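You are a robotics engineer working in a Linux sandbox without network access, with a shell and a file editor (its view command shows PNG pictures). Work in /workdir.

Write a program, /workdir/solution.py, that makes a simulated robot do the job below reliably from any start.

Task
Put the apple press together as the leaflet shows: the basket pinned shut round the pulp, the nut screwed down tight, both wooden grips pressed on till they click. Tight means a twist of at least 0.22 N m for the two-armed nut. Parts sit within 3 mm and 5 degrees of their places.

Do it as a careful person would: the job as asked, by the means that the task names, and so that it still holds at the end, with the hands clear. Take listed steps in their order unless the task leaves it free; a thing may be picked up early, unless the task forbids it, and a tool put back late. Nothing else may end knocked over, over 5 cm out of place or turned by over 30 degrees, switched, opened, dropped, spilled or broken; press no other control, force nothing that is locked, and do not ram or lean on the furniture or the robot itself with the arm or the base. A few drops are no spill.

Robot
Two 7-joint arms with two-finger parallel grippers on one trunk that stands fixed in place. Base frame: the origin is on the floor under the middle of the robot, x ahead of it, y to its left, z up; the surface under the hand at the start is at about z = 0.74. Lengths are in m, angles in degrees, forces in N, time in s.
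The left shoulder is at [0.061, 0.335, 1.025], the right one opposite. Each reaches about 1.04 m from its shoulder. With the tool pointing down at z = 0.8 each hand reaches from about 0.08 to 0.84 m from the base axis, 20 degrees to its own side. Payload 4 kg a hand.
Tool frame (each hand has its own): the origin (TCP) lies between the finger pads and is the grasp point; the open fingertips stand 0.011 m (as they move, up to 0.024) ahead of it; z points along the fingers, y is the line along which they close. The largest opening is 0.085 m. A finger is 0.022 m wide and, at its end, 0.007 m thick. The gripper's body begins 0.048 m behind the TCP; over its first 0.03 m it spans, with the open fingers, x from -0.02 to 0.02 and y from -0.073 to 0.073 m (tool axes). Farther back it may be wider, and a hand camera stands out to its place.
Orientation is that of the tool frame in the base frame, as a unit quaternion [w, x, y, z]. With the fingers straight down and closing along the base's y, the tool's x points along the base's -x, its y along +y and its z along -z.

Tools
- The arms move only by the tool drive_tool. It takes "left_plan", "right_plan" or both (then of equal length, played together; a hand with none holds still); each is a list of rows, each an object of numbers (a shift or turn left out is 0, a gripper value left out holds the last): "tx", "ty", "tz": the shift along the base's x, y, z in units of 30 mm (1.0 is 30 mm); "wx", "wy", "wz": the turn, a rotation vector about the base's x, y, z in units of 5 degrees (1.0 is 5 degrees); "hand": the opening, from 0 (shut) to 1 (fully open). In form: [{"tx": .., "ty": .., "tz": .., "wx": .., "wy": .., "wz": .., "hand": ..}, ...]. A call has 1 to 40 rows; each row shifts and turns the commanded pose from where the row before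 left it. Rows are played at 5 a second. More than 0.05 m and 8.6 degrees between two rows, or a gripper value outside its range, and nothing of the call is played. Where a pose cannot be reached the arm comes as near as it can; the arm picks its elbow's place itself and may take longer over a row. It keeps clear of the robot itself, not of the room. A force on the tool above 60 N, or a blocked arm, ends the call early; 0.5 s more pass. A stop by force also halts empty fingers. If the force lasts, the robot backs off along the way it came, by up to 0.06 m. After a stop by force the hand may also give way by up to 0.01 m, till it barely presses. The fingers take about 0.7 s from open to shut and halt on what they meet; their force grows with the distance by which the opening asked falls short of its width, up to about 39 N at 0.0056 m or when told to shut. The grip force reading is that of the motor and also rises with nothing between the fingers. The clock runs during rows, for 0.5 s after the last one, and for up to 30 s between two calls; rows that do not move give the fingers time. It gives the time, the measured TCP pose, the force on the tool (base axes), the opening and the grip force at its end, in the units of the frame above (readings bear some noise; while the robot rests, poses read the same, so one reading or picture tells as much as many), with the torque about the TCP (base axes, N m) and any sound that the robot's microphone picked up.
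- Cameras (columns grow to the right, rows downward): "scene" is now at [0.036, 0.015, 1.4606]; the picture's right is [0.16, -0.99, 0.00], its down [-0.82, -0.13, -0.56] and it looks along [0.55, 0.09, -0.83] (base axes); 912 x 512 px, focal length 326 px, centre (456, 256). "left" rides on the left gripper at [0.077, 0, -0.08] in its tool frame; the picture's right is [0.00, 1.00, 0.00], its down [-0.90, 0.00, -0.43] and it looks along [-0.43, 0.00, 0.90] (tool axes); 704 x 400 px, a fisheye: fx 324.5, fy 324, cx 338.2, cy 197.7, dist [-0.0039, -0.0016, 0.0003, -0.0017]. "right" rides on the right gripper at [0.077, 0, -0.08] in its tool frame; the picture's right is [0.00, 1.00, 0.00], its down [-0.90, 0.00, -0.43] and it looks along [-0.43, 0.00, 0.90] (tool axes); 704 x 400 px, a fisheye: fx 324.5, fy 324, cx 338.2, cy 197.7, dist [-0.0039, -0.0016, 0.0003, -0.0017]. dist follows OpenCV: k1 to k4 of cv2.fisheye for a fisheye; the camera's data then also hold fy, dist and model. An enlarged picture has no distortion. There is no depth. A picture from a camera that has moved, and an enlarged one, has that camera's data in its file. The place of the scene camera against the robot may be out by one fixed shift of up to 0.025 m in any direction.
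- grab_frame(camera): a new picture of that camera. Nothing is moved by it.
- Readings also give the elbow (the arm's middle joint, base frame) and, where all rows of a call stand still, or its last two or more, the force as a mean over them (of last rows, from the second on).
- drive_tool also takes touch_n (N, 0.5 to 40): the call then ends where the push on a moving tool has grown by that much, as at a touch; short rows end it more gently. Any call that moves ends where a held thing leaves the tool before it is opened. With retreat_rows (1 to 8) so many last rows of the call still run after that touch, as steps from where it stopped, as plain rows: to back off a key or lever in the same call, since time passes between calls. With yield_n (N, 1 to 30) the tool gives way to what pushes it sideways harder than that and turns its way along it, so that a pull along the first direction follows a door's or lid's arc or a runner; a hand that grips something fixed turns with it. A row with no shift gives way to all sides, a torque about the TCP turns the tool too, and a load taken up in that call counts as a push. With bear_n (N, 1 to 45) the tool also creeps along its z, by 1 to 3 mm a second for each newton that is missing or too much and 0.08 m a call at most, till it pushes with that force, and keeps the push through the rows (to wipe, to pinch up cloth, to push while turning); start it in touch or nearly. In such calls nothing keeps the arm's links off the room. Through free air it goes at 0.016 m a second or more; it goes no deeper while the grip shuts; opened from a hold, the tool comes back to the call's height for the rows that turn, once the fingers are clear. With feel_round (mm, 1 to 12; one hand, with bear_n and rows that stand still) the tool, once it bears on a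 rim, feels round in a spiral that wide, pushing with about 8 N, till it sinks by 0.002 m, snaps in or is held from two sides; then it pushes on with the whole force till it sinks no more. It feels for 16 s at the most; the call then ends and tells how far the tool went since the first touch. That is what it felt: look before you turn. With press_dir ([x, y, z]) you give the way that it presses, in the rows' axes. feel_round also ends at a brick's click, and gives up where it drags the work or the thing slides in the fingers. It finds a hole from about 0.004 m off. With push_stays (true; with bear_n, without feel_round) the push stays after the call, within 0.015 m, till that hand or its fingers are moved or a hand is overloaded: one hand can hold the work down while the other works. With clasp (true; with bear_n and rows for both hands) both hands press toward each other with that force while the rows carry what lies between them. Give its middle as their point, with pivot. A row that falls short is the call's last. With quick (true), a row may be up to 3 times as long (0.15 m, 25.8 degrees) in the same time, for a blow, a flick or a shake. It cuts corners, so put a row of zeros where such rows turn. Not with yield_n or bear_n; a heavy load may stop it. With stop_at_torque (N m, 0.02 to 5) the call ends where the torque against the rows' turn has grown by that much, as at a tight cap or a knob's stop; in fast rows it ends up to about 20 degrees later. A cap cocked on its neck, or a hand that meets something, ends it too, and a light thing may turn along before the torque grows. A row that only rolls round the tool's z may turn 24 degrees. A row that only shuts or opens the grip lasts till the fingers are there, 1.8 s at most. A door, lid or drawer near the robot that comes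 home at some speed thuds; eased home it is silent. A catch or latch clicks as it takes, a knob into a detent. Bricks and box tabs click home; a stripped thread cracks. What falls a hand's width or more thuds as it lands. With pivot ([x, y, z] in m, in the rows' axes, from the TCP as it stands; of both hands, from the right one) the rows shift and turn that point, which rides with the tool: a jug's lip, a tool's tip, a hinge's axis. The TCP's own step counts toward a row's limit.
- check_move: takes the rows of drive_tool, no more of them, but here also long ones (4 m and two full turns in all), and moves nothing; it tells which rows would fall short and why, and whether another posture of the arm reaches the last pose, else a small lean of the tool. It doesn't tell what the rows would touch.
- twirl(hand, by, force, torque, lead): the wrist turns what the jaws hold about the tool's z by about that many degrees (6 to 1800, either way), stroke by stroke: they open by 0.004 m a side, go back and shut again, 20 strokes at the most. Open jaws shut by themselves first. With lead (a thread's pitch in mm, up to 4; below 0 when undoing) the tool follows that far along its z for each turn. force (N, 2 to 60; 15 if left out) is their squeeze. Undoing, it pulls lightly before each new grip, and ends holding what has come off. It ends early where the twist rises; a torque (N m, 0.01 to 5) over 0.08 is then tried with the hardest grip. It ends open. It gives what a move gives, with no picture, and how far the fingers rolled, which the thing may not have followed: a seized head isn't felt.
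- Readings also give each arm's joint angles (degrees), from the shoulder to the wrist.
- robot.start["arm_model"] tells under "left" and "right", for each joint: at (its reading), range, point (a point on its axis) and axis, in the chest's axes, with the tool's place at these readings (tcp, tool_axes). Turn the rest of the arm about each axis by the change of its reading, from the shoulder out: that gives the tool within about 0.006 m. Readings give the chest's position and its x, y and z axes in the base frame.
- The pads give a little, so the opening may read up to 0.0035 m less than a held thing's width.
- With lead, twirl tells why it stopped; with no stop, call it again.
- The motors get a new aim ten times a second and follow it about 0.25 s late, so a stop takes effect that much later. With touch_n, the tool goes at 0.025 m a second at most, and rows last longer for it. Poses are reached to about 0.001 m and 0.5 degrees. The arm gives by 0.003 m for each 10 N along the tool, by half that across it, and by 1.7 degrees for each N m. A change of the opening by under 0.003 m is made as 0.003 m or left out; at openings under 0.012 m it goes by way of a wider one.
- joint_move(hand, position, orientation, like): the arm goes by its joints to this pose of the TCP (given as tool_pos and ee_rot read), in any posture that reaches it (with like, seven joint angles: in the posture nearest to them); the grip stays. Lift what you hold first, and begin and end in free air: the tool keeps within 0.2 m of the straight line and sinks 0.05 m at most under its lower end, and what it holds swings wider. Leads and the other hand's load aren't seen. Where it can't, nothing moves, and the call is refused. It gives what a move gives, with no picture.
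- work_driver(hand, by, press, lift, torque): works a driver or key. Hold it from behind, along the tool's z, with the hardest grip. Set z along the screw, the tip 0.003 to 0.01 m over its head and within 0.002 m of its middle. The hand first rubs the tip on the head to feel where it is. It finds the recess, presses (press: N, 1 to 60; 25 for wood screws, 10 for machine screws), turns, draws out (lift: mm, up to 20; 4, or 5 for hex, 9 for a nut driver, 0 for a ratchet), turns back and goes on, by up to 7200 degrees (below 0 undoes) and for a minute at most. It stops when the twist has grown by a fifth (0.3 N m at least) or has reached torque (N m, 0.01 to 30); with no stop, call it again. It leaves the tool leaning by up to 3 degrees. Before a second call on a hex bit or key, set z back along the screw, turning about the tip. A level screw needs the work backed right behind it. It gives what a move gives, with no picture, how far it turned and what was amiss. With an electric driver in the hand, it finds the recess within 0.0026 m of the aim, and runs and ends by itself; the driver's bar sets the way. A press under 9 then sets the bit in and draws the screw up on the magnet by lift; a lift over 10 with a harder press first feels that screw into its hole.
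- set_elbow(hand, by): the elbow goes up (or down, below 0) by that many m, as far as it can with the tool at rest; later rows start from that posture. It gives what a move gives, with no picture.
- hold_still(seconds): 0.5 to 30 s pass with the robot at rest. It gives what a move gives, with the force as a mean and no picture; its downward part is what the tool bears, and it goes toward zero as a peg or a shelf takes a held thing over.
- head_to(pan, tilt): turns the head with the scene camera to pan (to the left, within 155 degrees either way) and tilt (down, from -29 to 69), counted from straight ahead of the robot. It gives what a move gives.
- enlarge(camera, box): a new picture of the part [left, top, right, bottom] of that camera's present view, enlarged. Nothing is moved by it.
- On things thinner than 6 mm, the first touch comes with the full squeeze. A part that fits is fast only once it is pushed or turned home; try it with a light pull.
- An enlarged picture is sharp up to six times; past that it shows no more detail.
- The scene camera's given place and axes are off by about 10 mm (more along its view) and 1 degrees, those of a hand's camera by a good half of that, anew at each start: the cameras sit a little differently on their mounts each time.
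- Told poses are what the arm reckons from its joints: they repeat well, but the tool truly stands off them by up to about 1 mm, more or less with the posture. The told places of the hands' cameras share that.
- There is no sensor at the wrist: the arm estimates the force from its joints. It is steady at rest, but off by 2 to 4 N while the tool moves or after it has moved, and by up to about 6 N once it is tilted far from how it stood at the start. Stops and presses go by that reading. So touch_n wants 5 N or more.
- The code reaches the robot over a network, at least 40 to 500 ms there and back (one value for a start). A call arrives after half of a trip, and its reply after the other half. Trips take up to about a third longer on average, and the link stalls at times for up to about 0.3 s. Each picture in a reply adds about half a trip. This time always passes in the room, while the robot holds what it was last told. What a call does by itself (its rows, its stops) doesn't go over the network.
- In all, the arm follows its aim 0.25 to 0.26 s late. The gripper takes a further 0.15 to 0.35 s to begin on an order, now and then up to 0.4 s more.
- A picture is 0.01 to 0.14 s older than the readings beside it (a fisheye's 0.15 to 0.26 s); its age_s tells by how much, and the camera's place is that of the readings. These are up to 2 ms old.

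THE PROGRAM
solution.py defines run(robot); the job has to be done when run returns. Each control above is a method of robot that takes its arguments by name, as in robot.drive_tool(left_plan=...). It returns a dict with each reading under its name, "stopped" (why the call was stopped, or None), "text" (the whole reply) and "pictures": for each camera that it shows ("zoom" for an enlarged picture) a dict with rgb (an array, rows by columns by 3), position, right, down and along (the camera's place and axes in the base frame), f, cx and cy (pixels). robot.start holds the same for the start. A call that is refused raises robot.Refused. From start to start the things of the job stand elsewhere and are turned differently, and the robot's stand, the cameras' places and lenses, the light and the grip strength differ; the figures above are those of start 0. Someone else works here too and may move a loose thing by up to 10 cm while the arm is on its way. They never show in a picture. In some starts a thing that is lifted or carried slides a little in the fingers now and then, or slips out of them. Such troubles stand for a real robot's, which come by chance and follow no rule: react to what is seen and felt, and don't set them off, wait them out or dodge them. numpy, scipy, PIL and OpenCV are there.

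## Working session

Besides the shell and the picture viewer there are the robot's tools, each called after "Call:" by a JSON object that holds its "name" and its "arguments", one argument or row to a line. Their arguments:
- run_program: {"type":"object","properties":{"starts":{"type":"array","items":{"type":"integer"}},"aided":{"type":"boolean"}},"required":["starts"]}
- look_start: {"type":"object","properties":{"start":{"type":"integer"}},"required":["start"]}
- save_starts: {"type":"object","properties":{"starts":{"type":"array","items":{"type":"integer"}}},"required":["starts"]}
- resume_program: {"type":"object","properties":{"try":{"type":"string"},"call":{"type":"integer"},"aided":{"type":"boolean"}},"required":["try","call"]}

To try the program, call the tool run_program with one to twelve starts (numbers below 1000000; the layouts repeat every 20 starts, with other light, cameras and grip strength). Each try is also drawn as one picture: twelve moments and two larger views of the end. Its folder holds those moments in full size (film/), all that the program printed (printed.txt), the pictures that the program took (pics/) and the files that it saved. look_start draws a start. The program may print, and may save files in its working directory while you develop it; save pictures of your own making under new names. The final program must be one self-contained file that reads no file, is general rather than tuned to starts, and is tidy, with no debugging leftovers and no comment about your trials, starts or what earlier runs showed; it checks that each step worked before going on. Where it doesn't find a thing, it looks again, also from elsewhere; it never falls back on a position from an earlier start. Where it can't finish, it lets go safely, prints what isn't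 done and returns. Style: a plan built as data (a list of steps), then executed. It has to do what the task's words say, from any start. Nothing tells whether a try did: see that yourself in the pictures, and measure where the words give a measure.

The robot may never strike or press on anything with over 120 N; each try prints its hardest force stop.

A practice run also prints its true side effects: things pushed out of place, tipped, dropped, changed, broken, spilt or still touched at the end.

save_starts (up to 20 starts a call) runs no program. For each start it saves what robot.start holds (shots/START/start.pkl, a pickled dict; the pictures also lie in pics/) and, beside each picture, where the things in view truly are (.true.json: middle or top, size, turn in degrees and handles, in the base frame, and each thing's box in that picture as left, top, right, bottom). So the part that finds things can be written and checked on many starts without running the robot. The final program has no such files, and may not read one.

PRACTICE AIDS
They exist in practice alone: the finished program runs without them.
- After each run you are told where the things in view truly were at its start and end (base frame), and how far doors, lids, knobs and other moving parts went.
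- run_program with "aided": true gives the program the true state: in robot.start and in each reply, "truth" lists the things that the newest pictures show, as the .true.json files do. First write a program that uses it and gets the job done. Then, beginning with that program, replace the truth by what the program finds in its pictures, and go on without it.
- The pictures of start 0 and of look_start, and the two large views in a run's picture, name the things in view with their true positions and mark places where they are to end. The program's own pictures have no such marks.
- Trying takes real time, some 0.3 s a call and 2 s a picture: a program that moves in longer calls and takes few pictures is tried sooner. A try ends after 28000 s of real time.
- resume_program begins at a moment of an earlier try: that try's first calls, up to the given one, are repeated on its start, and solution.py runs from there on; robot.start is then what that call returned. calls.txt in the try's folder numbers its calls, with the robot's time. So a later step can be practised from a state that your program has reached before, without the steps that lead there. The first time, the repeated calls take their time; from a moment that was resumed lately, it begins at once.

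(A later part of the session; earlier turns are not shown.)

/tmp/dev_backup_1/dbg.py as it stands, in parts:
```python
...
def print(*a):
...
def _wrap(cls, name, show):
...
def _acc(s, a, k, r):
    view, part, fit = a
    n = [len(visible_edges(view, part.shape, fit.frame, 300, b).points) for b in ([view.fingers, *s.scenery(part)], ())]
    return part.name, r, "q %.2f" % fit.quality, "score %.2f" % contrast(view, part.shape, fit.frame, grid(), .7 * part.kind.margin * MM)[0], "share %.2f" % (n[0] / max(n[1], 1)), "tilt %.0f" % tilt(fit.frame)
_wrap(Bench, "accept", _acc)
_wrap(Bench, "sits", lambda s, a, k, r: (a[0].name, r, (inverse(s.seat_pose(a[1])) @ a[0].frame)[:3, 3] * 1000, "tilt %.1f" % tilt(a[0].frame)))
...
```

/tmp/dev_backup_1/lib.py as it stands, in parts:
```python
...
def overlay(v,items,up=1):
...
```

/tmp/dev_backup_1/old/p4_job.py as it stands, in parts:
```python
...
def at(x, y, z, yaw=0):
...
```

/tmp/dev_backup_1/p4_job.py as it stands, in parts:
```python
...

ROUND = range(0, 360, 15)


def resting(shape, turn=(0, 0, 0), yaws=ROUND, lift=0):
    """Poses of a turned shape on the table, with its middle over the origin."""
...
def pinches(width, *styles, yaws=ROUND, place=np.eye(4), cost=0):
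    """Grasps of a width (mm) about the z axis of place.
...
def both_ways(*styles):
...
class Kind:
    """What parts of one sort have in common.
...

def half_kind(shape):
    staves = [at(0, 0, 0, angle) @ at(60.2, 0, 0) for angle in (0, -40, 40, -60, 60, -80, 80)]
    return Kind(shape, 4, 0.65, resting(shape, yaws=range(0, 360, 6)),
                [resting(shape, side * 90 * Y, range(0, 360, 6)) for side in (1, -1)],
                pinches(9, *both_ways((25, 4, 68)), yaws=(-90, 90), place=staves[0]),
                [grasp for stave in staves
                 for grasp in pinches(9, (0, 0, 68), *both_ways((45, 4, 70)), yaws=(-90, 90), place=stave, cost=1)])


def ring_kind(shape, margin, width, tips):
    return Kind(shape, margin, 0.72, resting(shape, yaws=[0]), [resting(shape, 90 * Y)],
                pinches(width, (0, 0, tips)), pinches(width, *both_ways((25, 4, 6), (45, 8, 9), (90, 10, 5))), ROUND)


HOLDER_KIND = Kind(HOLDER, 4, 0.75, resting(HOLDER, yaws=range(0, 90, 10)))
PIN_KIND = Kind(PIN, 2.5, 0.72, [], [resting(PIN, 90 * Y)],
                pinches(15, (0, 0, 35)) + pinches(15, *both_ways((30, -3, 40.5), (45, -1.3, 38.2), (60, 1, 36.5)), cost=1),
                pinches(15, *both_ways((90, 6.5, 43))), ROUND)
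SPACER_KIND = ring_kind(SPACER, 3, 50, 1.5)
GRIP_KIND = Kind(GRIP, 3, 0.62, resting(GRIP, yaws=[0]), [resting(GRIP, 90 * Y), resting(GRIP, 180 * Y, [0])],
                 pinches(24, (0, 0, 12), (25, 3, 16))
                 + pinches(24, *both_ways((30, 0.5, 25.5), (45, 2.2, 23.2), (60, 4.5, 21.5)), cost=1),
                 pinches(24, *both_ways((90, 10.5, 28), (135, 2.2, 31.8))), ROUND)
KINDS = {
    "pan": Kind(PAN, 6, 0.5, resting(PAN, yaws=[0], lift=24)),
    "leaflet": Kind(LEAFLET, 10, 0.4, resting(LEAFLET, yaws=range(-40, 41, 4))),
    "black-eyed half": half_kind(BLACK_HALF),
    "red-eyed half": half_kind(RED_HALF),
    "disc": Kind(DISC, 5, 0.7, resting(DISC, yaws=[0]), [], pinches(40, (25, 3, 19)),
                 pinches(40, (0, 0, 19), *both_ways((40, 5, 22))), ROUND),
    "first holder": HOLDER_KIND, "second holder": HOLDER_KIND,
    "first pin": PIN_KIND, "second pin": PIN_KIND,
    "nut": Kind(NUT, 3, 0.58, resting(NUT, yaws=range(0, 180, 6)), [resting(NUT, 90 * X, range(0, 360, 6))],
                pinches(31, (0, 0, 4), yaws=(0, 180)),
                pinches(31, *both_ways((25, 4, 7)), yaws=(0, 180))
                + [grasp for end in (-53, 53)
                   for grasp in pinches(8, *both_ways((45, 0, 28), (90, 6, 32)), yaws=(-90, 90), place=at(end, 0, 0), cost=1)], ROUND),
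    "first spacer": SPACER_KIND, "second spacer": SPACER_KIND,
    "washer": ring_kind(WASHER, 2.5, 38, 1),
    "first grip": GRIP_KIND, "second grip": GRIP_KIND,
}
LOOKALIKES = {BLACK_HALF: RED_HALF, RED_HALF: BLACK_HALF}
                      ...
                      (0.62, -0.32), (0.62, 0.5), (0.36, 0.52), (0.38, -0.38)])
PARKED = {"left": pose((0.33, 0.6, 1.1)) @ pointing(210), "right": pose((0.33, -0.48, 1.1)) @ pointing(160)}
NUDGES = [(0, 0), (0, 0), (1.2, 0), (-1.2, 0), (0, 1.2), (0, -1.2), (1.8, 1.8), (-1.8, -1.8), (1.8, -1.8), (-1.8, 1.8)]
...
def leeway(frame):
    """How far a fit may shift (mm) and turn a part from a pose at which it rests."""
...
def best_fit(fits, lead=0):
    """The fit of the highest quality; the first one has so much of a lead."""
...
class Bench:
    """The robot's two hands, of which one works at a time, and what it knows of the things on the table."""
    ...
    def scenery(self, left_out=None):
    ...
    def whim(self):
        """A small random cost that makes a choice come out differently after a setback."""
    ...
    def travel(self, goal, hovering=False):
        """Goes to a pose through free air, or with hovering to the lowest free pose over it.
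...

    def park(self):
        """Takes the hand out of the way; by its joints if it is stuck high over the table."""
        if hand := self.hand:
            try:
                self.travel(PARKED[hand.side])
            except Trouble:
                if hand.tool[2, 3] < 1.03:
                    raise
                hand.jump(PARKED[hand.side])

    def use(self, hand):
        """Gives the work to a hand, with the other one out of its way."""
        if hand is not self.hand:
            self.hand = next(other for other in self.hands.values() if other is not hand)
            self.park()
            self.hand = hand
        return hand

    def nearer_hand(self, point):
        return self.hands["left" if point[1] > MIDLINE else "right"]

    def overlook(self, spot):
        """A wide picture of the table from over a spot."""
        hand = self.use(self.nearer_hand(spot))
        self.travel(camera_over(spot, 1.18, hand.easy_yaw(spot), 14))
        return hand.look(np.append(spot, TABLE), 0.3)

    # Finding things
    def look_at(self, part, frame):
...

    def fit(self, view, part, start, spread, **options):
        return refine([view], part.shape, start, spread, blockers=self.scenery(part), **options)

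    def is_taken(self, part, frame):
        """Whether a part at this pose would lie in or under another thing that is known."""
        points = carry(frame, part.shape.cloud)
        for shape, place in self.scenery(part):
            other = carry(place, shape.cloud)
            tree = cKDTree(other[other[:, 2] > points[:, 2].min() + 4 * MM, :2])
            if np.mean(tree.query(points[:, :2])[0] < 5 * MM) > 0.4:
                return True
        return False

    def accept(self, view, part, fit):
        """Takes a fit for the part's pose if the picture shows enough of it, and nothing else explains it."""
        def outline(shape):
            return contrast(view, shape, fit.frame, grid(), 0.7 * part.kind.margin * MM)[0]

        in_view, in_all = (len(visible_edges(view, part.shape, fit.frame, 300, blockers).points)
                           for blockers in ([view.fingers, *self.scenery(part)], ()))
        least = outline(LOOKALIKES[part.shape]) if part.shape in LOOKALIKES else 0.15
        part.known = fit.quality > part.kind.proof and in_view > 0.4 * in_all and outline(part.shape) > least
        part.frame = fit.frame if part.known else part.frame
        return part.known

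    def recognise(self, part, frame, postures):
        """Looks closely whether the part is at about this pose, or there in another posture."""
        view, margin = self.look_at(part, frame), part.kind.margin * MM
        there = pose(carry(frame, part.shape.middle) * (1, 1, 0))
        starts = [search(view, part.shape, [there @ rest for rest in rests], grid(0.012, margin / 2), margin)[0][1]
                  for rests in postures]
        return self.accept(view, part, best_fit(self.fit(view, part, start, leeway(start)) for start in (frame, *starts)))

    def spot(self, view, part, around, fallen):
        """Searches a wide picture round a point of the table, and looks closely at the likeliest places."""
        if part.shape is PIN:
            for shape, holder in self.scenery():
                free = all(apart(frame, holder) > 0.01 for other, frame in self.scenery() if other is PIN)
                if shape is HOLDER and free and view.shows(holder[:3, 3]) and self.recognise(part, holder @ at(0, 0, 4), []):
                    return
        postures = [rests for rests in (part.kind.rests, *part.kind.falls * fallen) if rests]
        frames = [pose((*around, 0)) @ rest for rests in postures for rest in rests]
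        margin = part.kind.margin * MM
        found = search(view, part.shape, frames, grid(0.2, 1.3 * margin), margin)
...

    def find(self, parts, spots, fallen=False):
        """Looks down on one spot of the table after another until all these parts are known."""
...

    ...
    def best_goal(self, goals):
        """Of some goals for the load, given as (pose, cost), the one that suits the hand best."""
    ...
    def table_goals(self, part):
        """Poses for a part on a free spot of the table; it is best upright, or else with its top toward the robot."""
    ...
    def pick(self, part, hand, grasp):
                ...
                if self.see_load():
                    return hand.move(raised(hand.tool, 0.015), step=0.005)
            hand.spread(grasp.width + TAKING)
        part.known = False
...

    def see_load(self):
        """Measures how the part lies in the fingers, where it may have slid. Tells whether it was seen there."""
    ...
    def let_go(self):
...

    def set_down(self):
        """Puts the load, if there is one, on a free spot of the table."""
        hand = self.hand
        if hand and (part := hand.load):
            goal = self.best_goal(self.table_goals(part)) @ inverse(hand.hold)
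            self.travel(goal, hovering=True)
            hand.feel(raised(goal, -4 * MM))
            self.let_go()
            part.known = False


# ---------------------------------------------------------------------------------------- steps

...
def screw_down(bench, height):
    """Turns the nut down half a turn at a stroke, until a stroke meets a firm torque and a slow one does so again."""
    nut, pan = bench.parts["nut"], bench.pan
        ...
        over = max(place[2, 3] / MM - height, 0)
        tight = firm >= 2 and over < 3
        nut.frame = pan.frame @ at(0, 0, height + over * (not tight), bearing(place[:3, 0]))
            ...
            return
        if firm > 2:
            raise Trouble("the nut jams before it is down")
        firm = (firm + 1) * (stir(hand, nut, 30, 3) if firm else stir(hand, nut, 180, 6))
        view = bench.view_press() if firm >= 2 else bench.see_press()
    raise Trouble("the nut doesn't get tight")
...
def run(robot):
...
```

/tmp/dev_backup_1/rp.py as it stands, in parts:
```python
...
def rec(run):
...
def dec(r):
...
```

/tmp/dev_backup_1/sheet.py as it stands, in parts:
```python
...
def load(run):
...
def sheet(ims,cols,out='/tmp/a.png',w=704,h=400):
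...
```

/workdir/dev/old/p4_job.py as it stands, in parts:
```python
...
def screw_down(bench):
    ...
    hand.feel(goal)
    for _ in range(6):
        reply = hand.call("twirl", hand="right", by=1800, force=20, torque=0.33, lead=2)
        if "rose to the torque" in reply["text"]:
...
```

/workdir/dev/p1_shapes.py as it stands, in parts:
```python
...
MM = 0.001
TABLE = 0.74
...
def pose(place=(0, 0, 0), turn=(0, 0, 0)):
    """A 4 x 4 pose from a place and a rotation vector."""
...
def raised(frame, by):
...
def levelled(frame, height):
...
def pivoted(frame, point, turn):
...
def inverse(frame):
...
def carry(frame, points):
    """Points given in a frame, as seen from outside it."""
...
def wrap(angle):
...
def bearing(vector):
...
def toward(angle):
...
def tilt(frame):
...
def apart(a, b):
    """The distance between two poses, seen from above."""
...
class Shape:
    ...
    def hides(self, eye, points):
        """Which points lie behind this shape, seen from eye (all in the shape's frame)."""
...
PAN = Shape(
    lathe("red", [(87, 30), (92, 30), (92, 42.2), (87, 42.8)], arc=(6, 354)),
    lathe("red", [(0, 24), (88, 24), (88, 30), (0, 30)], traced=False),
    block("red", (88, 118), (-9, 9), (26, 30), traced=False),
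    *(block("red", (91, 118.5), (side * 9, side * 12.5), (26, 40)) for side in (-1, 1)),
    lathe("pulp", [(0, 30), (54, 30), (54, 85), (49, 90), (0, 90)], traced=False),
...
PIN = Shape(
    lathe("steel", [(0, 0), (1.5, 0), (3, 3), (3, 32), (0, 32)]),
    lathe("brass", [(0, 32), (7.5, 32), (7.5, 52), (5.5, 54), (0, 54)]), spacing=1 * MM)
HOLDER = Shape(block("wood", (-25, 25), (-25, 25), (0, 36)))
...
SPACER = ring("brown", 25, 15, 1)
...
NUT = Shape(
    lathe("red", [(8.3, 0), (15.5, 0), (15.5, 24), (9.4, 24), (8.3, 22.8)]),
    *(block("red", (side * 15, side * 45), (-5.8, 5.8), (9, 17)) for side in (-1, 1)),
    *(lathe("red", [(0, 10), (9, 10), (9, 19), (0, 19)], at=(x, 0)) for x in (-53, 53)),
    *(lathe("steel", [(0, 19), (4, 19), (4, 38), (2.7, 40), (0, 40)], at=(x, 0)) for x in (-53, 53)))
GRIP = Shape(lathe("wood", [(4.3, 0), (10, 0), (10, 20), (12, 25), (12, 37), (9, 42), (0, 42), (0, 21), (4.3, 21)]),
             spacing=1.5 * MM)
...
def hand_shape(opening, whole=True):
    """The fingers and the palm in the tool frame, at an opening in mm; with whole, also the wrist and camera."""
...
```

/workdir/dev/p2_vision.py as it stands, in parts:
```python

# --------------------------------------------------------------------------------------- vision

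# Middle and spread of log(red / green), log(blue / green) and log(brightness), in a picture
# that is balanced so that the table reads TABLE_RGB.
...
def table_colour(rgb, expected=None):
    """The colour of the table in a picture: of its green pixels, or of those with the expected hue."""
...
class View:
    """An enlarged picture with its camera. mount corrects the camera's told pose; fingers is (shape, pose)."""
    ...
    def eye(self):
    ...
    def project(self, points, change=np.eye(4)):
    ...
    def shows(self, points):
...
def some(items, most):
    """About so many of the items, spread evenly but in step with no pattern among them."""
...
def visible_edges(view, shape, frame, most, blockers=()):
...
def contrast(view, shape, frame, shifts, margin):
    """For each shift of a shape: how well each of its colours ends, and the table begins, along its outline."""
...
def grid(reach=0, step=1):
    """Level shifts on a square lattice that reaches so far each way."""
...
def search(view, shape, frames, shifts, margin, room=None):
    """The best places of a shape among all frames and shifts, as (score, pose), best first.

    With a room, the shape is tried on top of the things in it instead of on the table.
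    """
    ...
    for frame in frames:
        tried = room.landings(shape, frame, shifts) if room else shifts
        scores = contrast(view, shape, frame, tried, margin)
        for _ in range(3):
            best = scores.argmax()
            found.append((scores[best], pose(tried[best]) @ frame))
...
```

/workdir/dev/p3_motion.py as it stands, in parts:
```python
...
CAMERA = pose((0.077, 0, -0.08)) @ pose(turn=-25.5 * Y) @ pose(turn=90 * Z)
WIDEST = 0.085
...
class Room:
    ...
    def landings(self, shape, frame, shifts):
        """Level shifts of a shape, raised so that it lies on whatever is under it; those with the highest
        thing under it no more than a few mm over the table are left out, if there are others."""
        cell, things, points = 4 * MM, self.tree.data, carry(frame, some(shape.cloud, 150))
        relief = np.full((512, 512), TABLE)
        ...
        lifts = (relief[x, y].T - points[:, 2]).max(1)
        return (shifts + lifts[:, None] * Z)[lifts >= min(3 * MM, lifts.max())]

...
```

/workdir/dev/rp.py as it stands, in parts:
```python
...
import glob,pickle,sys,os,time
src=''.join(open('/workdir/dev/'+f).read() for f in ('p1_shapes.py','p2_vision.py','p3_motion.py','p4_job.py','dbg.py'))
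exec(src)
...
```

```bash
cd /workdir/dev && cat > edit.py <<'E'
def sub(f,a,b,n=1):
    f='/workdir/dev/'+f
    t=open(f).read(); assert t.count(a)>=1,(f,a); assert n!=1 or t.count(a)==1,(f,a,t.count(a)); open(f,'w').write(t.replace(a,b))
def between(f,a,b,new):
    "replaces from the start of a up to (not including) b"
    f='/workdir/dev/'+f
    t=open(f).read(); assert t.count(a)==1,(a,t.count(a)); i=t.index(a); j=t.index(b,i+len(a)); open(f,'w').write(t[:i]+new+t[j:])
E
python - <<'E'
from edit import *
sub('p2_vision.py','''    With a room, the shape is tried on top of the things in it instead of on the table.''','''    With a room, the shape is also tried on top of the things in it.''')
sub('p2_vision.py','''        tried = room.landings(shape, frame, shifts) if room else shifts''','''        tried = np.concatenate([shifts, room.landings(shape, frame, shifts)]) if room else shifts''')
sub('p2_vision.py','''        for _ in range(3):
            best = scores.argmax()''','''        for _ in range(6):
            best = scores.argmax()''')
between('p3_motion.py','''        """Level shifts of a shape, raised so''','''        cell, things''','''        """Those level shifts that put a shape over something, raised so that it lies on top of that."""
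''')
sub('p3_motion.py','[lifts >= min(3 * MM, lifts.max())]','[lifts > 3 * MM]')

# ---- grasps
between('p4_job.py','def half_kind(shape):','KINDS = {','''def half_kind(shape):
    staves = {angle: at(0, 0, 0, angle) @ at(60.2, 0, 0) for angle in (0, -40, 40, -60, 60, -80, 80)}
    by_the_top = [grasp for stave in staves.values()
                  for grasp in pinches(9, (0, 0, 68), *both_ways((45, 4, 70)), yaws=ACROSS, place=stave, cost=1)]
    by_an_edge = [grasp for angle in (-80, 80)
                  for grasp in pinches(9, *both_ways((90, 7, 30)), yaws=ACROSS, place=staves[angle], cost=1)]
    return Kind(shape, 4, 0.65, resting(shape, yaws=range(0, 360, 6)),
                [resting(shape, side * 90 * Y, range(0, 360, 6)) for side in (1, -1)],
                pinches(9, *both_ways((25, 4, 68)), yaws=ACROSS, place=staves[0]), by_the_top + by_an_edge)


def ring_kind(shape, margin, width, tips):
    return Kind(shape, margin, 0.72, resting(shape, yaws=[0]), [resting(shape, 90 * Y)],
                pinches(width, (0, 0, tips)),
                pinches(width, *both_ways((25, 4, 6), (45, 8, 9), (90, 10, 5)))
                + pinches(width, *both_ways((45, -1, 9)), cost=2) + pinches(width - 2, *both_ways((45, -9, 9)), cost=4),
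                ROUND)


def lengthwise(length, radius):
    """Grasps of a lying rod by its two ends."""
    styles = (0, 0, 1 - radius), *both_ways((30, 2, 6.5 - radius), (50, 2, 9.5 - radius))
    return pinches(length, *styles, yaws=ACROSS, place=pose(length / 2 * MM * Z, -90 * Y), cost=1.5)


HOLDER_KIND = Kind(HOLDER, 4, 0.75, resting(HOLDER, yaws=range(0, 90, 10)))
PIN_KIND = Kind(PIN, 2.5, 0.72, [], [resting(PIN, 90 * Y), resting(PIN, 180 * Y, [0])],
                pinches(15, (0, 0, 35))
                + pinches(15, *both_ways((30, -3, 40.5), (45, -1.3, 38.2), (60, 1, 36.5)), cost=1),
                pinches(15, *both_ways((90, 6.5, 43), (135, 0, 45.5))) + lengthwise(54, 7.5)
                + pinches(6, *both_ways((90, 4, 16), (130, 0, 18)), cost=2), ROUND)
SPACER_KIND = ring_kind(SPACER, 3, 50, 1.5)
GRIP_KIND = Kind(GRIP, 3, 0.62, resting(GRIP, yaws=[0]), [resting(GRIP, 90 * Y), resting(GRIP, 180 * Y, [0])],
                 pinches(24, (0, 0, 12), (25, 3, 16))
                 + pinches(24, *both_ways((30, 0.5, 25.5), (45, 2.2, 23.2), (60, 4.5, 21.5)), cost=1),
                 pinches(24, *both_ways((90, 10.5, 28), (135, 2.2, 31.8))) + lengthwise(42, 11), ROUND)
NUT_KIND = Kind(NUT, 3, 0.58, resting(NUT, yaws=range(0, 180, 6)), [resting(NUT, 90 * X, range(0, 360, 6))],
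                pinches(31, (0, 0, 4), yaws=(0, 180)),
                pinches(31, *both_ways((25, 4, 7)), yaws=(0, 180))
                + [grasp for end in (-53, 53) for grasp in
                   pinches(8, *both_ways((45, 0, 28), (90, 6, 32)), yaws=ACROSS, place=at(end, 0, 0), cost=1)], ROUND)
''')
between('p4_job.py','''    "nut": Kind(NUT''','''    "first spacer": SPACER_KIND''','''    "nut": NUT_KIND,
''')
sub('p4_job.py','ROUND = range(0, 360, 15)\n','ROUND, ACROSS = range(0, 360, 15), (-90, 90)\n')
sub('p4_job.py','''PARKED = {"left": pose((0.33, 0.6, 1.1)) @ pointing(210), "right": pose((0.33, -0.48, 1.1)) @ pointing(160)}''',
 '''PARKED = {"left": pose((0.42, 0.6, 1.12)) @ pointing(210), "right": pose((0.46, -0.48, 1.12)) @ pointing(160)}''')

between('p4_job.py','    def park(self):','    def nearer_hand','''    def park(self):
        """Takes the hand out of the way; by its joints if the arm is twisted, or stuck high over the table."""
        if hand := self.hand:
            try:
                self.travel(PARKED[hand.side])
                if not hand.twisted:
                    return
            except Trouble:
                hand.move(levelled(hand.tool, max(hand.tool[2, 3], 1.05)))
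            hand.jump(PARKED[hand.side])

    def use(self, hand):
        """Gives the work to a hand, untwisted and with the other one out of its way."""
        if hand is not self.hand:
            self.hand = next(other for other in self.hands.values() if other is not hand)
            self.park()
            self.hand = hand
        if hand.twisted:
            self.park()
        return hand

''')
sub('p4_job.py','''        self.travel(camera_over(spot, 1.18, hand.easy_yaw(spot), 14))
''','''        self.travel(camera_over(spot, 1.18, hand.easy_yaw(spot), 14))
        hand.spread(WIDEST)
''')

between('p4_job.py','    def is_taken(self','    def find(self','''    def is_taken(self, part, frame):
        """Whether a part at this pose would lie in another thing that is known."""
        points = carry(frame, part.shape.cloud)
        low, high = points[:, 2].min() + 4 * MM, points[:, 2].max() - MM
        for shape, place in self.scenery(part):
            other = carry(place, shape.cloud)
            tree = cKDTree(other[(low < other[:, 2]) & (other[:, 2] < high), :2])
            if np.mean(tree.query(points[:, :2])[0] < 5 * MM) > 0.4:
                return True
        return False

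    def exposure(self, part, frame, eye):
        """The share of a part at this pose that no other thing hides from an eye."""
        points = carry(frame, some(part.shape.cloud, 80))
        hidden = [shape.hides(carry(inverse(place), eye), carry(inverse(place), points))
                  for shape, place in self.scenery(part)]
        return 1 - np.any(hidden, 0).mean()

    def is_shown(self, view, part, fit, doubt=0):
        """Whether a picture bears out a fit, shows enough of the part, and nothing else explains it."""
        def outline(shape):
            return contrast(view, shape, fit.frame, grid(), 0.7 * part.kind.margin * MM)[0]

        in_view, in_all = (len(visible_edges(view, part.shape, fit.frame, 300, blockers).points)
                           for blockers in ([view.fingers, *self.scenery(part)], ()))
        rivals = [other for other in self.parts.values() if other.shape is LOOKALIKES.get(part.shape) and not other.known]
        return (fit.quality > part.kind.proof - doubt and in_view > (0.4 - doubt) * in_all
                and outline(part.shape) > max([0.15, *(outline(other.shape) for other in rivals)]))

    def accept(self, view, part, fit):
        part.known = self.is_shown(view, part, fit)
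        part.frame = fit.frame if part.known else part.frame
        return part.known

    def recognise(self, views, part, frame, postures):
        """Fits a part that is at about this pose, or there in another posture."""
        shape, margin = part.shape, part.kind.margin * MM
        there = pose((*carry(frame, shape.middle)[:2], carry(frame, shape.corners)[:, 2].min() - TABLE))
        starts = [search(views[0], shape, [there @ rest for rest in rests], grid(0.012, margin / 2), margin)[0][1]
                  for rests in postures]
        return best_fit(self.fit(views, part, start, leeway(start)) for start in (frame, *starts))

    def inspect(self, part, frame, postures):
        """Looks from two sides whether a part is at about this pose; it may lean on something or lie on top of it."""
        middle, views = carry(frame, part.shape.middle), []
        hand = self.use(self.nearer_hand(middle))
        tools = {side: min((camera_on(middle, 0.2 + part.shape.radius, pose(turn=25 * toward(side)) @ pointing(yaw, 18))
                            for yaw in ROUND), key=hand.strain) for side in range(0, 360, 30)}
        costs = {side: hand.strain(tool) - 5 * self.exposure(part, frame, (tool @ CAMERA)[:3, 3]) + self.whim()
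                 for side, tool in tools.items()}
        pairs = [pair for pair in combinations(costs, 2) if abs(wrap(pair[0] - pair[1])) >= 90]
        for side in sorted(min(pairs, key=lambda pair: costs[pair[0]] + costs[pair[1]]), key=costs.get):
            self.travel(tools[side], hovering=True)
            hand.spread(WIDEST)
            views.append(self.look_at(part, frame))
        fit = self.recognise(views, part, frame, postures)
        if fit.quality < 0.9:
            turns = [angle * toward(side) for angle in (20, 40) for side in range(0, 360, 45)]
            starts = [pivoted(start, carry(start, part.shape.middle), turn)
                      for start in (fit.frame,) for turn in (0 * Z, *turns)]
            leaning = [self.fit(views, part, start, (8, 8, 8, 15, 15, 15), reach=8 * MM) for start in starts]
            fit = best_fit([fit, *leaning], lead=0.04)
        return not self.is_taken(part, fit.frame) and any(self.accept(view, part, fit) for view in views)

    def spot(self, view, part, around, fallen):
        """Searches a wide picture round a point of the table, and looks closely at the likeliest places."""
        def closely(frame, postures):
            close = self.look_at(part, frame)
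            return close, part, self.recognise([close], part, frame, postures)

        if part.shape is PIN:
            for shape, holder in self.scenery():
                free = all(apart(frame, holder) > 0.01 for other, frame in self.scenery() if other is PIN)
                if shape is HOLDER and free and view.shows(holder[:3, 3]) and self.accept(*closely(holder @ at(0, 0, 4), [])):
                    return
        postures = [rests for rests in (part.kind.rests, *part.kind.falls * fallen) if rests]
        frames = [pose((*around, 0)) @ rest for rests in postures for rest in rests]
        margin, room = part.kind.margin * MM, Room(self.scenery(part)) if fallen else None
        found = search(view, part.shape, frames, grid(0.2, 1.3 * margin), margin, room)
        places = [frame for score, frame in found[:12] if score > 0.22 and not self.is_taken(part, frame)
                  and self.exposure(part, frame, view.eye) > 0.25]
        sightings = (closely(frame, postures) for frame in places[:5])
        if not fallen:
            return any(self.accept(*sighting) for sighting in sightings)
        likely = [sighting[2] for sighting in sightings if self.is_shown(*sighting, doubt=0.15)]
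        return any(self.inspect(part, fit.frame, postures) for fit in sorted(likely, key=lambda fit: -fit.quality)[:2])

''')
sub('p4_job.py','''    def fit(self, view, part, start, spread, **options):
        return refine([view], ''','''    def fit(self, views, part, start, spread, **options):
        return refine(views, ''')
t=open('p4_job.py').read().replace('self.fit(view, ','self.fit([view], '); open('p4_job.py','w').write(t)

sub('p4_job.py','''                    return hand.move(raised(hand.tool, 0.015), step=0.005)
''','''                    return self.lift()
''')
sub('p4_job.py','''    def see_load(self):''','''    def lift(self):
        """Lifts the load a little. One that has rolled under the pan is first drawn out from there."""
        hand, shift = self.hand, 2 * MM * Z
        points = carry(hand.load.frame, hand.load.shape.cloud)
        low = points[points[:, 2] < TABLE + 0.026]
        pan = cKDTree(carry(self.pan.frame, PAN.cloud)[:, :2])
        while len(low) and pan.query((low + shift)[:, :2])[0].min() < 6 * MM:
            shift += 5 * MM * toward(bearing(hand.load.middle - self.pan.frame[:3, 3]))
        hand.move(pose(shift) @ hand.tool, raised(pose(shift) @ hand.tool, 0.013), step=0.005)

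    def see_load(self):''')
between('p4_job.py','    def set_down(self):','\n\n# ---------','''    def set_down(self):
        """Puts the load, if there is one, on a free spot of the table; after many setbacks, down where it is."""
        hand = self.hand
        if hand and (part := hand.load):
            goal = levelled(hand.tool, TABLE)
            if self.setbacks < 4 or part.shape.radius < 0:
                goal = self.best_goal(self.table_goals(part)) @ inverse(hand.hold)
                self.travel(goal, hovering=True)
            hand.feel(raised(goal, -4 * MM))
            self.let_go()
            part.known = False
''')
sub('p4_job.py','tight = firm >= 2 and over < 3','tight = firm >= 3 and over < 3')
sub('p4_job.py','if firm > 2:','if firm > 3:')
sub('p4_job.py','if firm >= 2 else','if firm >= 3 else')
sub('p4_job.py','a firm torque and a slow one does so again.','a firm torque and two slow ones do so again.')
E
```

```text
(no output)
```

```bash
cd /workdir/dev && python - <<'E'
from edit import *
between('p4_job.py','    def set_down(self):','\n\n# ---------','''    def set_down(self):
        """Puts the load, if there is one, on a free spot of the table, or else straight down if the arm stays stuck."""
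        hand = self.hand
        if hand and (part := self.use(hand).load):
            goal = self.best_goal(self.table_goals(part)) @ inverse(hand.hold)
            try:
                self.travel(goal, hovering=True)
            except Trouble:
                if self.setbacks < 4 or not hand.load:
                    raise
                goal = levelled(hand.tool, TABLE)
            hand.feel(raised(goal, -4 * MM))
            self.let_go()
            part.known = False
''')
between('p4_job.py','''            turns = [angle * toward(side)''','''            fit = best_fit([fit, *leaning]''','''            turns = [0 * Z] + [angle * toward(side) for angle in (20, 40) for side in range(0, 360, 45)]
            leaning = [self.fit(views, part, pivoted(fit.frame, carry(fit.frame, part.shape.middle), turn),
                                (8, 8, 8, 15, 15, 15), reach=8 * MM) for turn in turns]
''')
sub('dbg.py','''_wrap(Bench, "accept", _acc)''','''_wrap(Bench, "is_shown", _acc)
_wrap(Bench, "inspect", lambda s, a, k, r: (a[0].name, r, a[0].middle * 1000, "tilt %.0f" % tilt(a[0].frame)))''')
sub('dbg.py','''    view, part, fit = a
''','''    view, part, fit = a[:3]
''')
sub('dbg.py','''"tilt %.0f" % tilt(fit.frame)
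''','''"tilt %.0f" % tilt(fit.frame), np.round(carry(fit.frame, part.shape.middle) * 1000), k or ""
''')
E
cat > t20.py <<'E'
# first-stage search on recorded overlooks after drops (run 20)
from off import *
from rp import _ST
import re
def bench_from(run,n):
    st,R=rec(run); b=Bench(types.SimpleNamespace(start=st)); a,s=run.split('.')
    S=[x for x in pickle.load(open(f'/workdir/runs/{int(a):03d}_start{s}/states.pkl','rb')) if x['n']<=n][-1]
    for k,(f,kn,fi) in S['parts'].items(): p=b.parts[k]; p.frame,p.known,p.fitted=f,kn,fi
    for k,h in b.hands.items(): h.mount,h.table=S['mounts'][k],S['tables'][k]
    for name,k,r in R[:n]: b.hands['left'].readings.update(r)
    name,k,r=R[n-1]; assert name=='enlarge',name
    h=b.hands[k['camera']]; p=dec(r)['pictures']['zoom']
    T=[r['truth'] for _,_,r in R[:n+7] if r.get('truth')][-1]
    return b,View(p,h.mount,table_colour(p['rgb'],h.table),(hand_shape(round(h.opening/MM),False),h.tool)),T
if __name__=='__main__':
  for s in sys.argv[1:]:
    log=open(f'/workdir/runs/020_start{s}/log.txt').read()
    for name,n in re.findall(r'LOST (.*) call \d+\n(?:.*\n)*?.*PIC over (\d+)',log):
        b,view,T=bench_from('20.'+s,int(n)); part=b.parts[name]; part.known=False; t0=time.time()
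        postures=[r for r in (part.kind.rests,*part.kind.falls) if r]; around=b.pan.frame[:2,3]
        frames=[pose((*around,0))@r for R in postures for r in R]; m=part.kind.margin*MM
        found=search(view,part.shape,frames,grid(.2,1.3*m),m,Room(b.scenery(part)))
        key={'pin':'brass','half':name[:3]}.get(name.split()[-1],name.split()[-1]); C=[np.array(t['centre']) for t in T if key in t['name']]
        out=[]
        for sc,f in found[:12]:
            if sc>.22:
                mid=carry(f,part.shape.middle); d=min([np.linalg.norm(mid-c) for c in C],default=9)
                out.append('%.2f%s%s%s'%(sc,'T' if b.is_taken(part,f) else '','H' if b.exposure(part,f,view.eye)<=.25 else '','*%.0f'%(d*1000) if d<.02 else ''))
        print(s,name,'%.0fs'%(time.time()-t0),*out)
E
(python t20.py 1 2 3 4 5 6 > /tmp/o1 2>&1 & python t20.py 7 8 9 10 11 12 > /tmp/o2 2>&1; wait); cat /tmp/o1 /tmp/o2
```

```text
1 first pin 6s 0.33*19 0.33H 0.33 0.33 0.29 0.29H 0.28H 0.28T 0.27*17 0.27H 0.26 0.26
1 second pin 5s 0.34 0.33*19 0.32 0.31H 0.29 0.29H 0.28TH 0.28H 0.28H 0.27*10 0.27T 0.27
1 disc 0s 0.72*15 0.36 0.35 0.32 0.27
2 first pin 5s 0.64*3 0.58 0.58 0.45*19 0.43 0.40 0.37 0.24T 0.24T 0.23 0.23 0.23
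2 second pin 5s 0.59*2 0.57 0.57 0.45*19 0.40 0.40*18 0.40 0.36 0.26T 0.26T 0.26 0.25
2 disc 0s 0.60*15 0.59 0.25 0.22TH
3 first pin 5s 0.29*2 0.27 0.27TH 0.26T 0.26T 0.25 0.25 0.24H 0.24TH 0.24 0.23 0.23
3 second pin 5s 0.67 0.58 0.51*2 0.48 0.46 0.46 0.45*19 0.45 0.45 0.41 0.38 0.37
3 disc 0s 0.74 0.44*11 0.24
4 first pin 5s 0.25T 0.25T 0.25 0.25T 0.24 0.24 0.24 0.23TH 0.23TH 0.23 0.22 0.22T
4 second pin 5s 0.82 0.51 0.51 0.51 0.49 0.49 0.48H 0.47 0.45 0.45 0.41 0.39
4 disc 0s 0.40
5 first spacer 3s 0.74*2 0.43*19 0.42 0.41 0.40 0.40T 0.39 0.39 0.39T 0.39 0.39T 0.38TH
5 second spacer 3s 0.51*2 0.44*17 0.44 0.44*14 0.41 0.40 0.40T 0.40T 0.39 0.39 0.39*17 0.38T
5 washer 5s 0.48 0.46 0.45 0.45 0.45 0.45 0.45 0.44 0.44 0.44 0.43 0.41
5 nut 12s 0.43 0.38TH 0.37T 0.37T 0.36 0.36 0.35T 0.35 0.35T 0.35 0.34T 0.32T
6 second pin 4s 0.69 0.66 0.62 0.61*3 0.47T 0.43H 0.43 0.42 0.41*16 0.40 0.39H 0.39
6 first spacer 3s 0.69T*3 0.45 0.41T 0.41T*19 0.40 0.40 0.39 0.39 0.39T 0.37T 0.37 0.37
6 second spacer 3s 0.53*3 0.47*19 0.44 0.43 0.43 0.42 0.40 0.40 0.39T 0.39 0.39T 0.39T
6 washer 4s 0.57 0.43 0.42 0.42 0.42 0.41 0.41 0.40 0.38 0.37 0.36 0.35T
6 nut 11s 0.46 0.45 0.41*14 0.40 0.39H 0.39 0.39 0.39 0.38 0.37 0.37 0.37
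7 first pin 6s 0.26 0.25T 0.25T 0.25 0.24 0.23 0.23TH 0.23
7 first spacer 4s 0.75*17 0.46 0.41T 0.40 0.39T 0.38T 0.38 0.38T 0.38 0.37 0.37 0.37TH
7 second spacer 3s 0.49*2 0.46 0.45 0.42 0.42 0.42 0.41 0.41T 0.40 0.39T 0.39T 0.39
7 washer 5s 0.88*1 0.57*16 0.51 0.48 0.44 0.44 0.42 0.41 0.41 0.41 0.41 0.40
7 nut 12s 0.39 0.39 0.39 0.39 0.39 0.38 0.38H 0.38H 0.38 0.37 0.36T 0.35
8 first spacer 3s 0.73*17 0.49 0.44 0.42 0.40 0.40T 0.39 0.38TH 0.37T 0.37 0.37T 0.37TH
8 second spacer 3s 0.73*3 0.49*18 0.40 0.39*8 0.39 0.39 0.38 0.37T 0.37TH 0.37 0.37TH 0.36TH
8 washer 5s 0.79*1 0.59 0.53 0.53*15 0.52 0.52 0.50 0.49 0.47 0.45 0.45 0.45
8 nut 13s 0.42*19 0.42 0.41T 0.41T 0.40 0.40TH 0.39TH 0.38 0.37T 0.37 0.36TH 0.36
9 first grip 3s 0.82*2 0.75 0.51 0.39*15 0.38*17 0.38*19 0.35*14 0.33 0.32H 0.32 0.31 0.30
9 second grip 3s 0.83*3 0.80*2 0.76 0.63 0.53 0.53 0.49*15 0.43 0.40*15 0.39*19 0.39*18 0.37*17
10 nut 10s 0.51*4 0.42 0.39TH 0.38 0.38 0.38 0.38 0.38 0.38T 0.38 0.37TH 0.37
11 first grip 3s 0.69*12 0.69 0.48 0.45 0.42*7 0.38 0.37*18 0.35 0.35H 0.33 0.33 0.33
11 second grip 3s 0.69*12 0.68 0.67*13 0.67*4 0.55 0.48 0.48 0.47 0.47 0.44*7 0.38 0.36
12 black-eyed half 18s 0.53*6 0.29 0.27 0.26 0.25 0.25 0.23T 0.23
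12 red-eyed half 17s 0.33 0.31 0.27 0.27TH 0.26 0.24 0.24 0.24 0.22 0.22T
```

```bash
cd /workdir/dev && python - <<'E'
from edit import *
sub('p2_vision.py','''    With a room, the shape is also tried on top of the things in it.''','''    With a room, the shape is tried on top of the things in it instead of on the table.''')
sub('p2_vision.py','''np.concatenate([shifts, room.landings(shape, frame, shifts)]) if room else shifts''','''room.landings(shape, frame, shifts) if room else shifts''')
sub('p2_vision.py','''        for _ in range(6):
            best = scores.argmax()''','''        for _ in range(6 if room else 3):
            best = scores.argmax()''')
E
cat > t21.py <<'E'
from t20 import *
for s in sys.argv[1:]:
    log=open(f'/workdir/runs/020_start{s}/log.txt').read()
    for name,n in re.findall(r'LOST (.*) call \d+\n(?:.*\n)*?.*PIC over (\d+)',log):
        b,view,T=bench_from('20.'+s,int(n)); part=b.parts[name]; part.known=False; t0=time.time()
        postures=[r for r in (part.kind.rests,*part.kind.falls) if r]; around=b.pan.frame[:2,3]
        frames=[pose((*around,0))@r for R in postures for r in R]; m=part.kind.margin*MM
        key={'pin':'brass','half':name[:3]}.get(name.split()[-1],name.split()[-1]); C=[np.array(t['centre']) for t in T if key in t['name']]
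        out=[]
        for room,most in ((None,8),(Room(b.scenery(part)),24)):
            found=search(view,part.shape,frames,grid(.2,1.3*m),m,room); L=[]
            for i,(sc,f) in enumerate(found[:most]):
                if sc>.22 and not b.is_taken(part,f) and b.exposure(part,f,view.eye)>.25:
                    fit=b.fit([view],part,f,(6,6,3,15,15,15),reach=6*MM)
                    mid=carry(fit.frame,part.shape.middle); d=min([np.linalg.norm(mid-c) for c in C],default=9)
                    L.append((fit.quality,'q%.2f/%.2f#%d%s'%(fit.quality,sc,i,'*%.0f'%(d*1000) if d<.02 else '')))
            out+=[x for q,x in sorted(L,reverse=True)[:3]]+['|']
        print(s,name,'%.0fs'%(time.time()-t0),*out)
E
(python t21.py 1 2 3 4 5 6 > /tmp/o1 2>&1 & python t21.py 7 8 9 10 11 12 > /tmp/o2 2>&1; wait); cat /tmp/o1 /tmp/o2
```

```text
1 first pin 6s | q0.74/0.33#1 q0.61/0.26#8 q0.58/0.29#3 |
1 second pin 6s | q0.71/0.23#20*7 q0.66/0.34#0 q0.63/0.26#9*18 |
1 disc 1s q0.60/0.60#0*5 q0.29/0.22#2 q0.21/0.32#1 | q0.83/0.35#2 q0.66/0.72#0*16 q0.29/0.32#3 |
2 first pin 5s q0.52/0.58#1 q0.49/0.64#0*2 q0.40/0.45#3*17 | q0.51/0.23#3 q0.40/0.23#6 q0.38/0.23#2 |
2 second pin 6s q0.57/0.59#0*2 q0.52/0.57#2 q0.43/0.45#3*18 | q0.47/0.40#0 q0.44/0.24#6 q0.42/0.24#5 |
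2 disc 1s q0.56/0.38#0*11 | q0.64/0.60#0*16 q0.55/0.59#1 q0.26/0.25#2 |
3 first pin 5s q0.17/0.23#7 | q0.87/0.29#0*2 q0.65/0.25#3 q0.41/0.25#4 |
3 second pin 6s q0.63/0.45#3*16 q0.62/0.51#1*1 q0.50/0.67#0 | q0.89/0.27#11*2 q0.68/0.45#3 q0.67/0.25#16 |
3 disc 0s q0.52/0.44#0*7 q0.15/0.24#1 | q0.79/0.74#0 q0.12/0.22#1 |
4 first pin 5s | q0.44/0.24#4 q0.41/0.24#2 q0.37/0.22#7 |
4 second pin 6s q0.73/0.51#0 q0.71/0.47#4 q0.45/0.49#1 | q0.77/0.32#9 q0.63/0.51#1 q0.62/0.51#2 |
4 disc 0s | q0.66/0.40#0 |
5 first spacer 5s q0.74/0.74#0*2 q0.43/0.43#1*18 q0.41/0.39#3 | q0.91/0.37#8 q0.91/0.41#1 q0.90/0.34#18 |
5 second spacer 5s q0.75/0.51#0*7 q0.39/0.44#1*17 q0.39/0.39#4*19 | q0.88/0.38#8 q0.87/0.40#2 q0.87/0.30#23 |
5 washer 6s q0.97/0.44#4 q0.97/0.45#2 q0.91/0.48#0 | q0.95/0.38#6 q0.94/0.45#2 q0.91/0.40#5 |
5 nut 13s | q0.38/0.35#4 q0.37/0.24#19 q0.35/0.23#21 |
6 second pin 6s q0.83/0.61#2*2 q0.63/0.66#1 q0.62/0.69#0 | q0.66/0.39#6 q0.54/0.46#1 q0.53/0.25#12 |
6 first spacer 4s | q0.92/0.36#9 q0.89/0.31#19 q0.87/0.33#15 |
6 second spacer 4s q0.87/0.53#0*4 q0.53/0.47#1*18 q0.51/0.43#2 | q0.87/0.40#3 q0.87/0.38#7 q0.86/0.39#6 |
6 washer 6s q0.96/0.43#1 q0.76/0.40#4 q0.65/0.42#2 | q0.74/0.34#1 q0.70/0.25#21 q0.70/0.30#7 |
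6 nut 12s q0.44/0.41#0*11 q0.35/0.36#7 q0.29/0.37#6 | q0.56/0.45#1 q0.48/0.46#0 q0.43/0.35#7 |
7 first pin 5s | q0.51/0.23#4 q0.44/0.25#2 q0.44/0.25#1 |
7 first spacer 5s q0.43/0.38#6 | q0.91/0.34#12 q0.89/0.31#17 q0.88/0.36#9 |
7 second spacer 5s q0.82/0.49#0*3 q0.46/0.46#1 q0.46/0.38#5*18 | q0.94/0.38#7 q0.89/0.29#17 q0.88/0.29#18 |
7 washer 6s q0.81/0.88#0*1 q0.71/0.51#2 q0.65/0.41#7 | q0.61/0.26#17 q0.56/0.28#10 q0.48/0.27#11 |
7 nut 13s q0.30/0.37#5 q0.25/0.39#2 q0.24/0.35#7 | q0.66/0.30#9 q0.45/0.39#1 q0.39/0.39#0 |
8 first spacer 4s q0.33/0.40#2 | q0.90/0.34#10 q0.88/0.31#14 q0.87/0.31#15 |
8 second spacer 4s q0.74/0.73#0*2 q0.50/0.49#1*17 q0.32/0.39#2 | q0.90/0.31#13 q0.85/0.37#4 q0.84/0.33#9 |
8 washer 6s q0.86/0.79#0*2 q0.56/0.44#4 q0.48/0.53#2*16 | q0.69/0.59#0 q0.57/0.32#23 q0.57/0.40#14 |
8 nut 13s q0.73/0.40#2*2 | q0.62/0.42#0*15 q0.41/0.33#8 q0.41/0.35#6 |
9 first grip 5s q0.75/0.82#0*3 q0.66/0.75#1 q0.55/0.51#2 | q0.72/0.26#14 q0.62/0.26#8 q0.60/0.30#5 |
9 second grip 5s q0.83/0.83#0*4 q0.79/0.80#1*4 q0.57/0.53#3 | q0.79/0.63#0 q0.58/0.33#4 q0.58/0.33#3 |
10 nut 13s q0.81/0.51#0*2 q0.48/0.38#4 q0.24/0.38#3 | q0.41/0.42#0 q0.41/0.26#15 q0.40/0.24#18 |
11 first grip 4s q0.69/0.69#0*12 q0.65/0.28#7 q0.54/0.45#1 | q0.66/0.69#0 q0.63/0.31#8 q0.60/0.24#23 |
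11 second grip 5s q0.92/0.67#2*2 q0.73/0.69#0*9 q0.68/0.67#1*11 | q0.80/0.66#1 q0.73/0.68#0 q0.73/0.47#5 |
12 black-eyed half 18s q0.79/0.53#0*4 q0.18/0.25#1 | q0.42/0.49#0 q0.42/0.27#2 q0.33/0.27#1 |
12 red-eyed half 16s q0.69/0.31#0 q0.26/0.26#2 q0.15/0.26#3 | q0.39/0.24#4 q0.38/0.33#0 q0.33/0.31#1 |
```

```bash
cd /workdir/dev && cat > t22.py <<'E'
from t20 import *
ims=[]
for a in sys.argv[1:]:
    s,n,name=a.split(':'); b,view,T=bench_from('20.'+s,int(n)); part=b.parts[name]; part.known=False
    postures=[r for r in (part.kind.rests,*part.kind.falls) if r]; around=b.pan.frame[:2,3]
    frames=[pose((*around,0))@r for R in postures for r in R]; m=part.kind.margin*MM
    found=search(view,part.shape,frames,grid(.2,1.3*m),m)
    im=overlay(view,[(part.shape,f) for sc,f in found[:4]]); cv2.putText(im,a,(10,30),0,1,(255,255,255),2); ims.append(im)
    for sc,f in found[:4]: cv2.putText(im,'%.2f'%sc,tuple(int(v)+10 for v in view.project(carry(f,part.shape.middle))),0,.7,(255,0,255),2)
os.system('rm -f /tmp/a.png'); sheet(ims,3,w=600,h=600)
E
python t22.py 5:210:washer 6:239:washer 1:165:disc 4:153:disc "7:176:first spacer" "8:163:first spacer"
```

```text
(no output)
```

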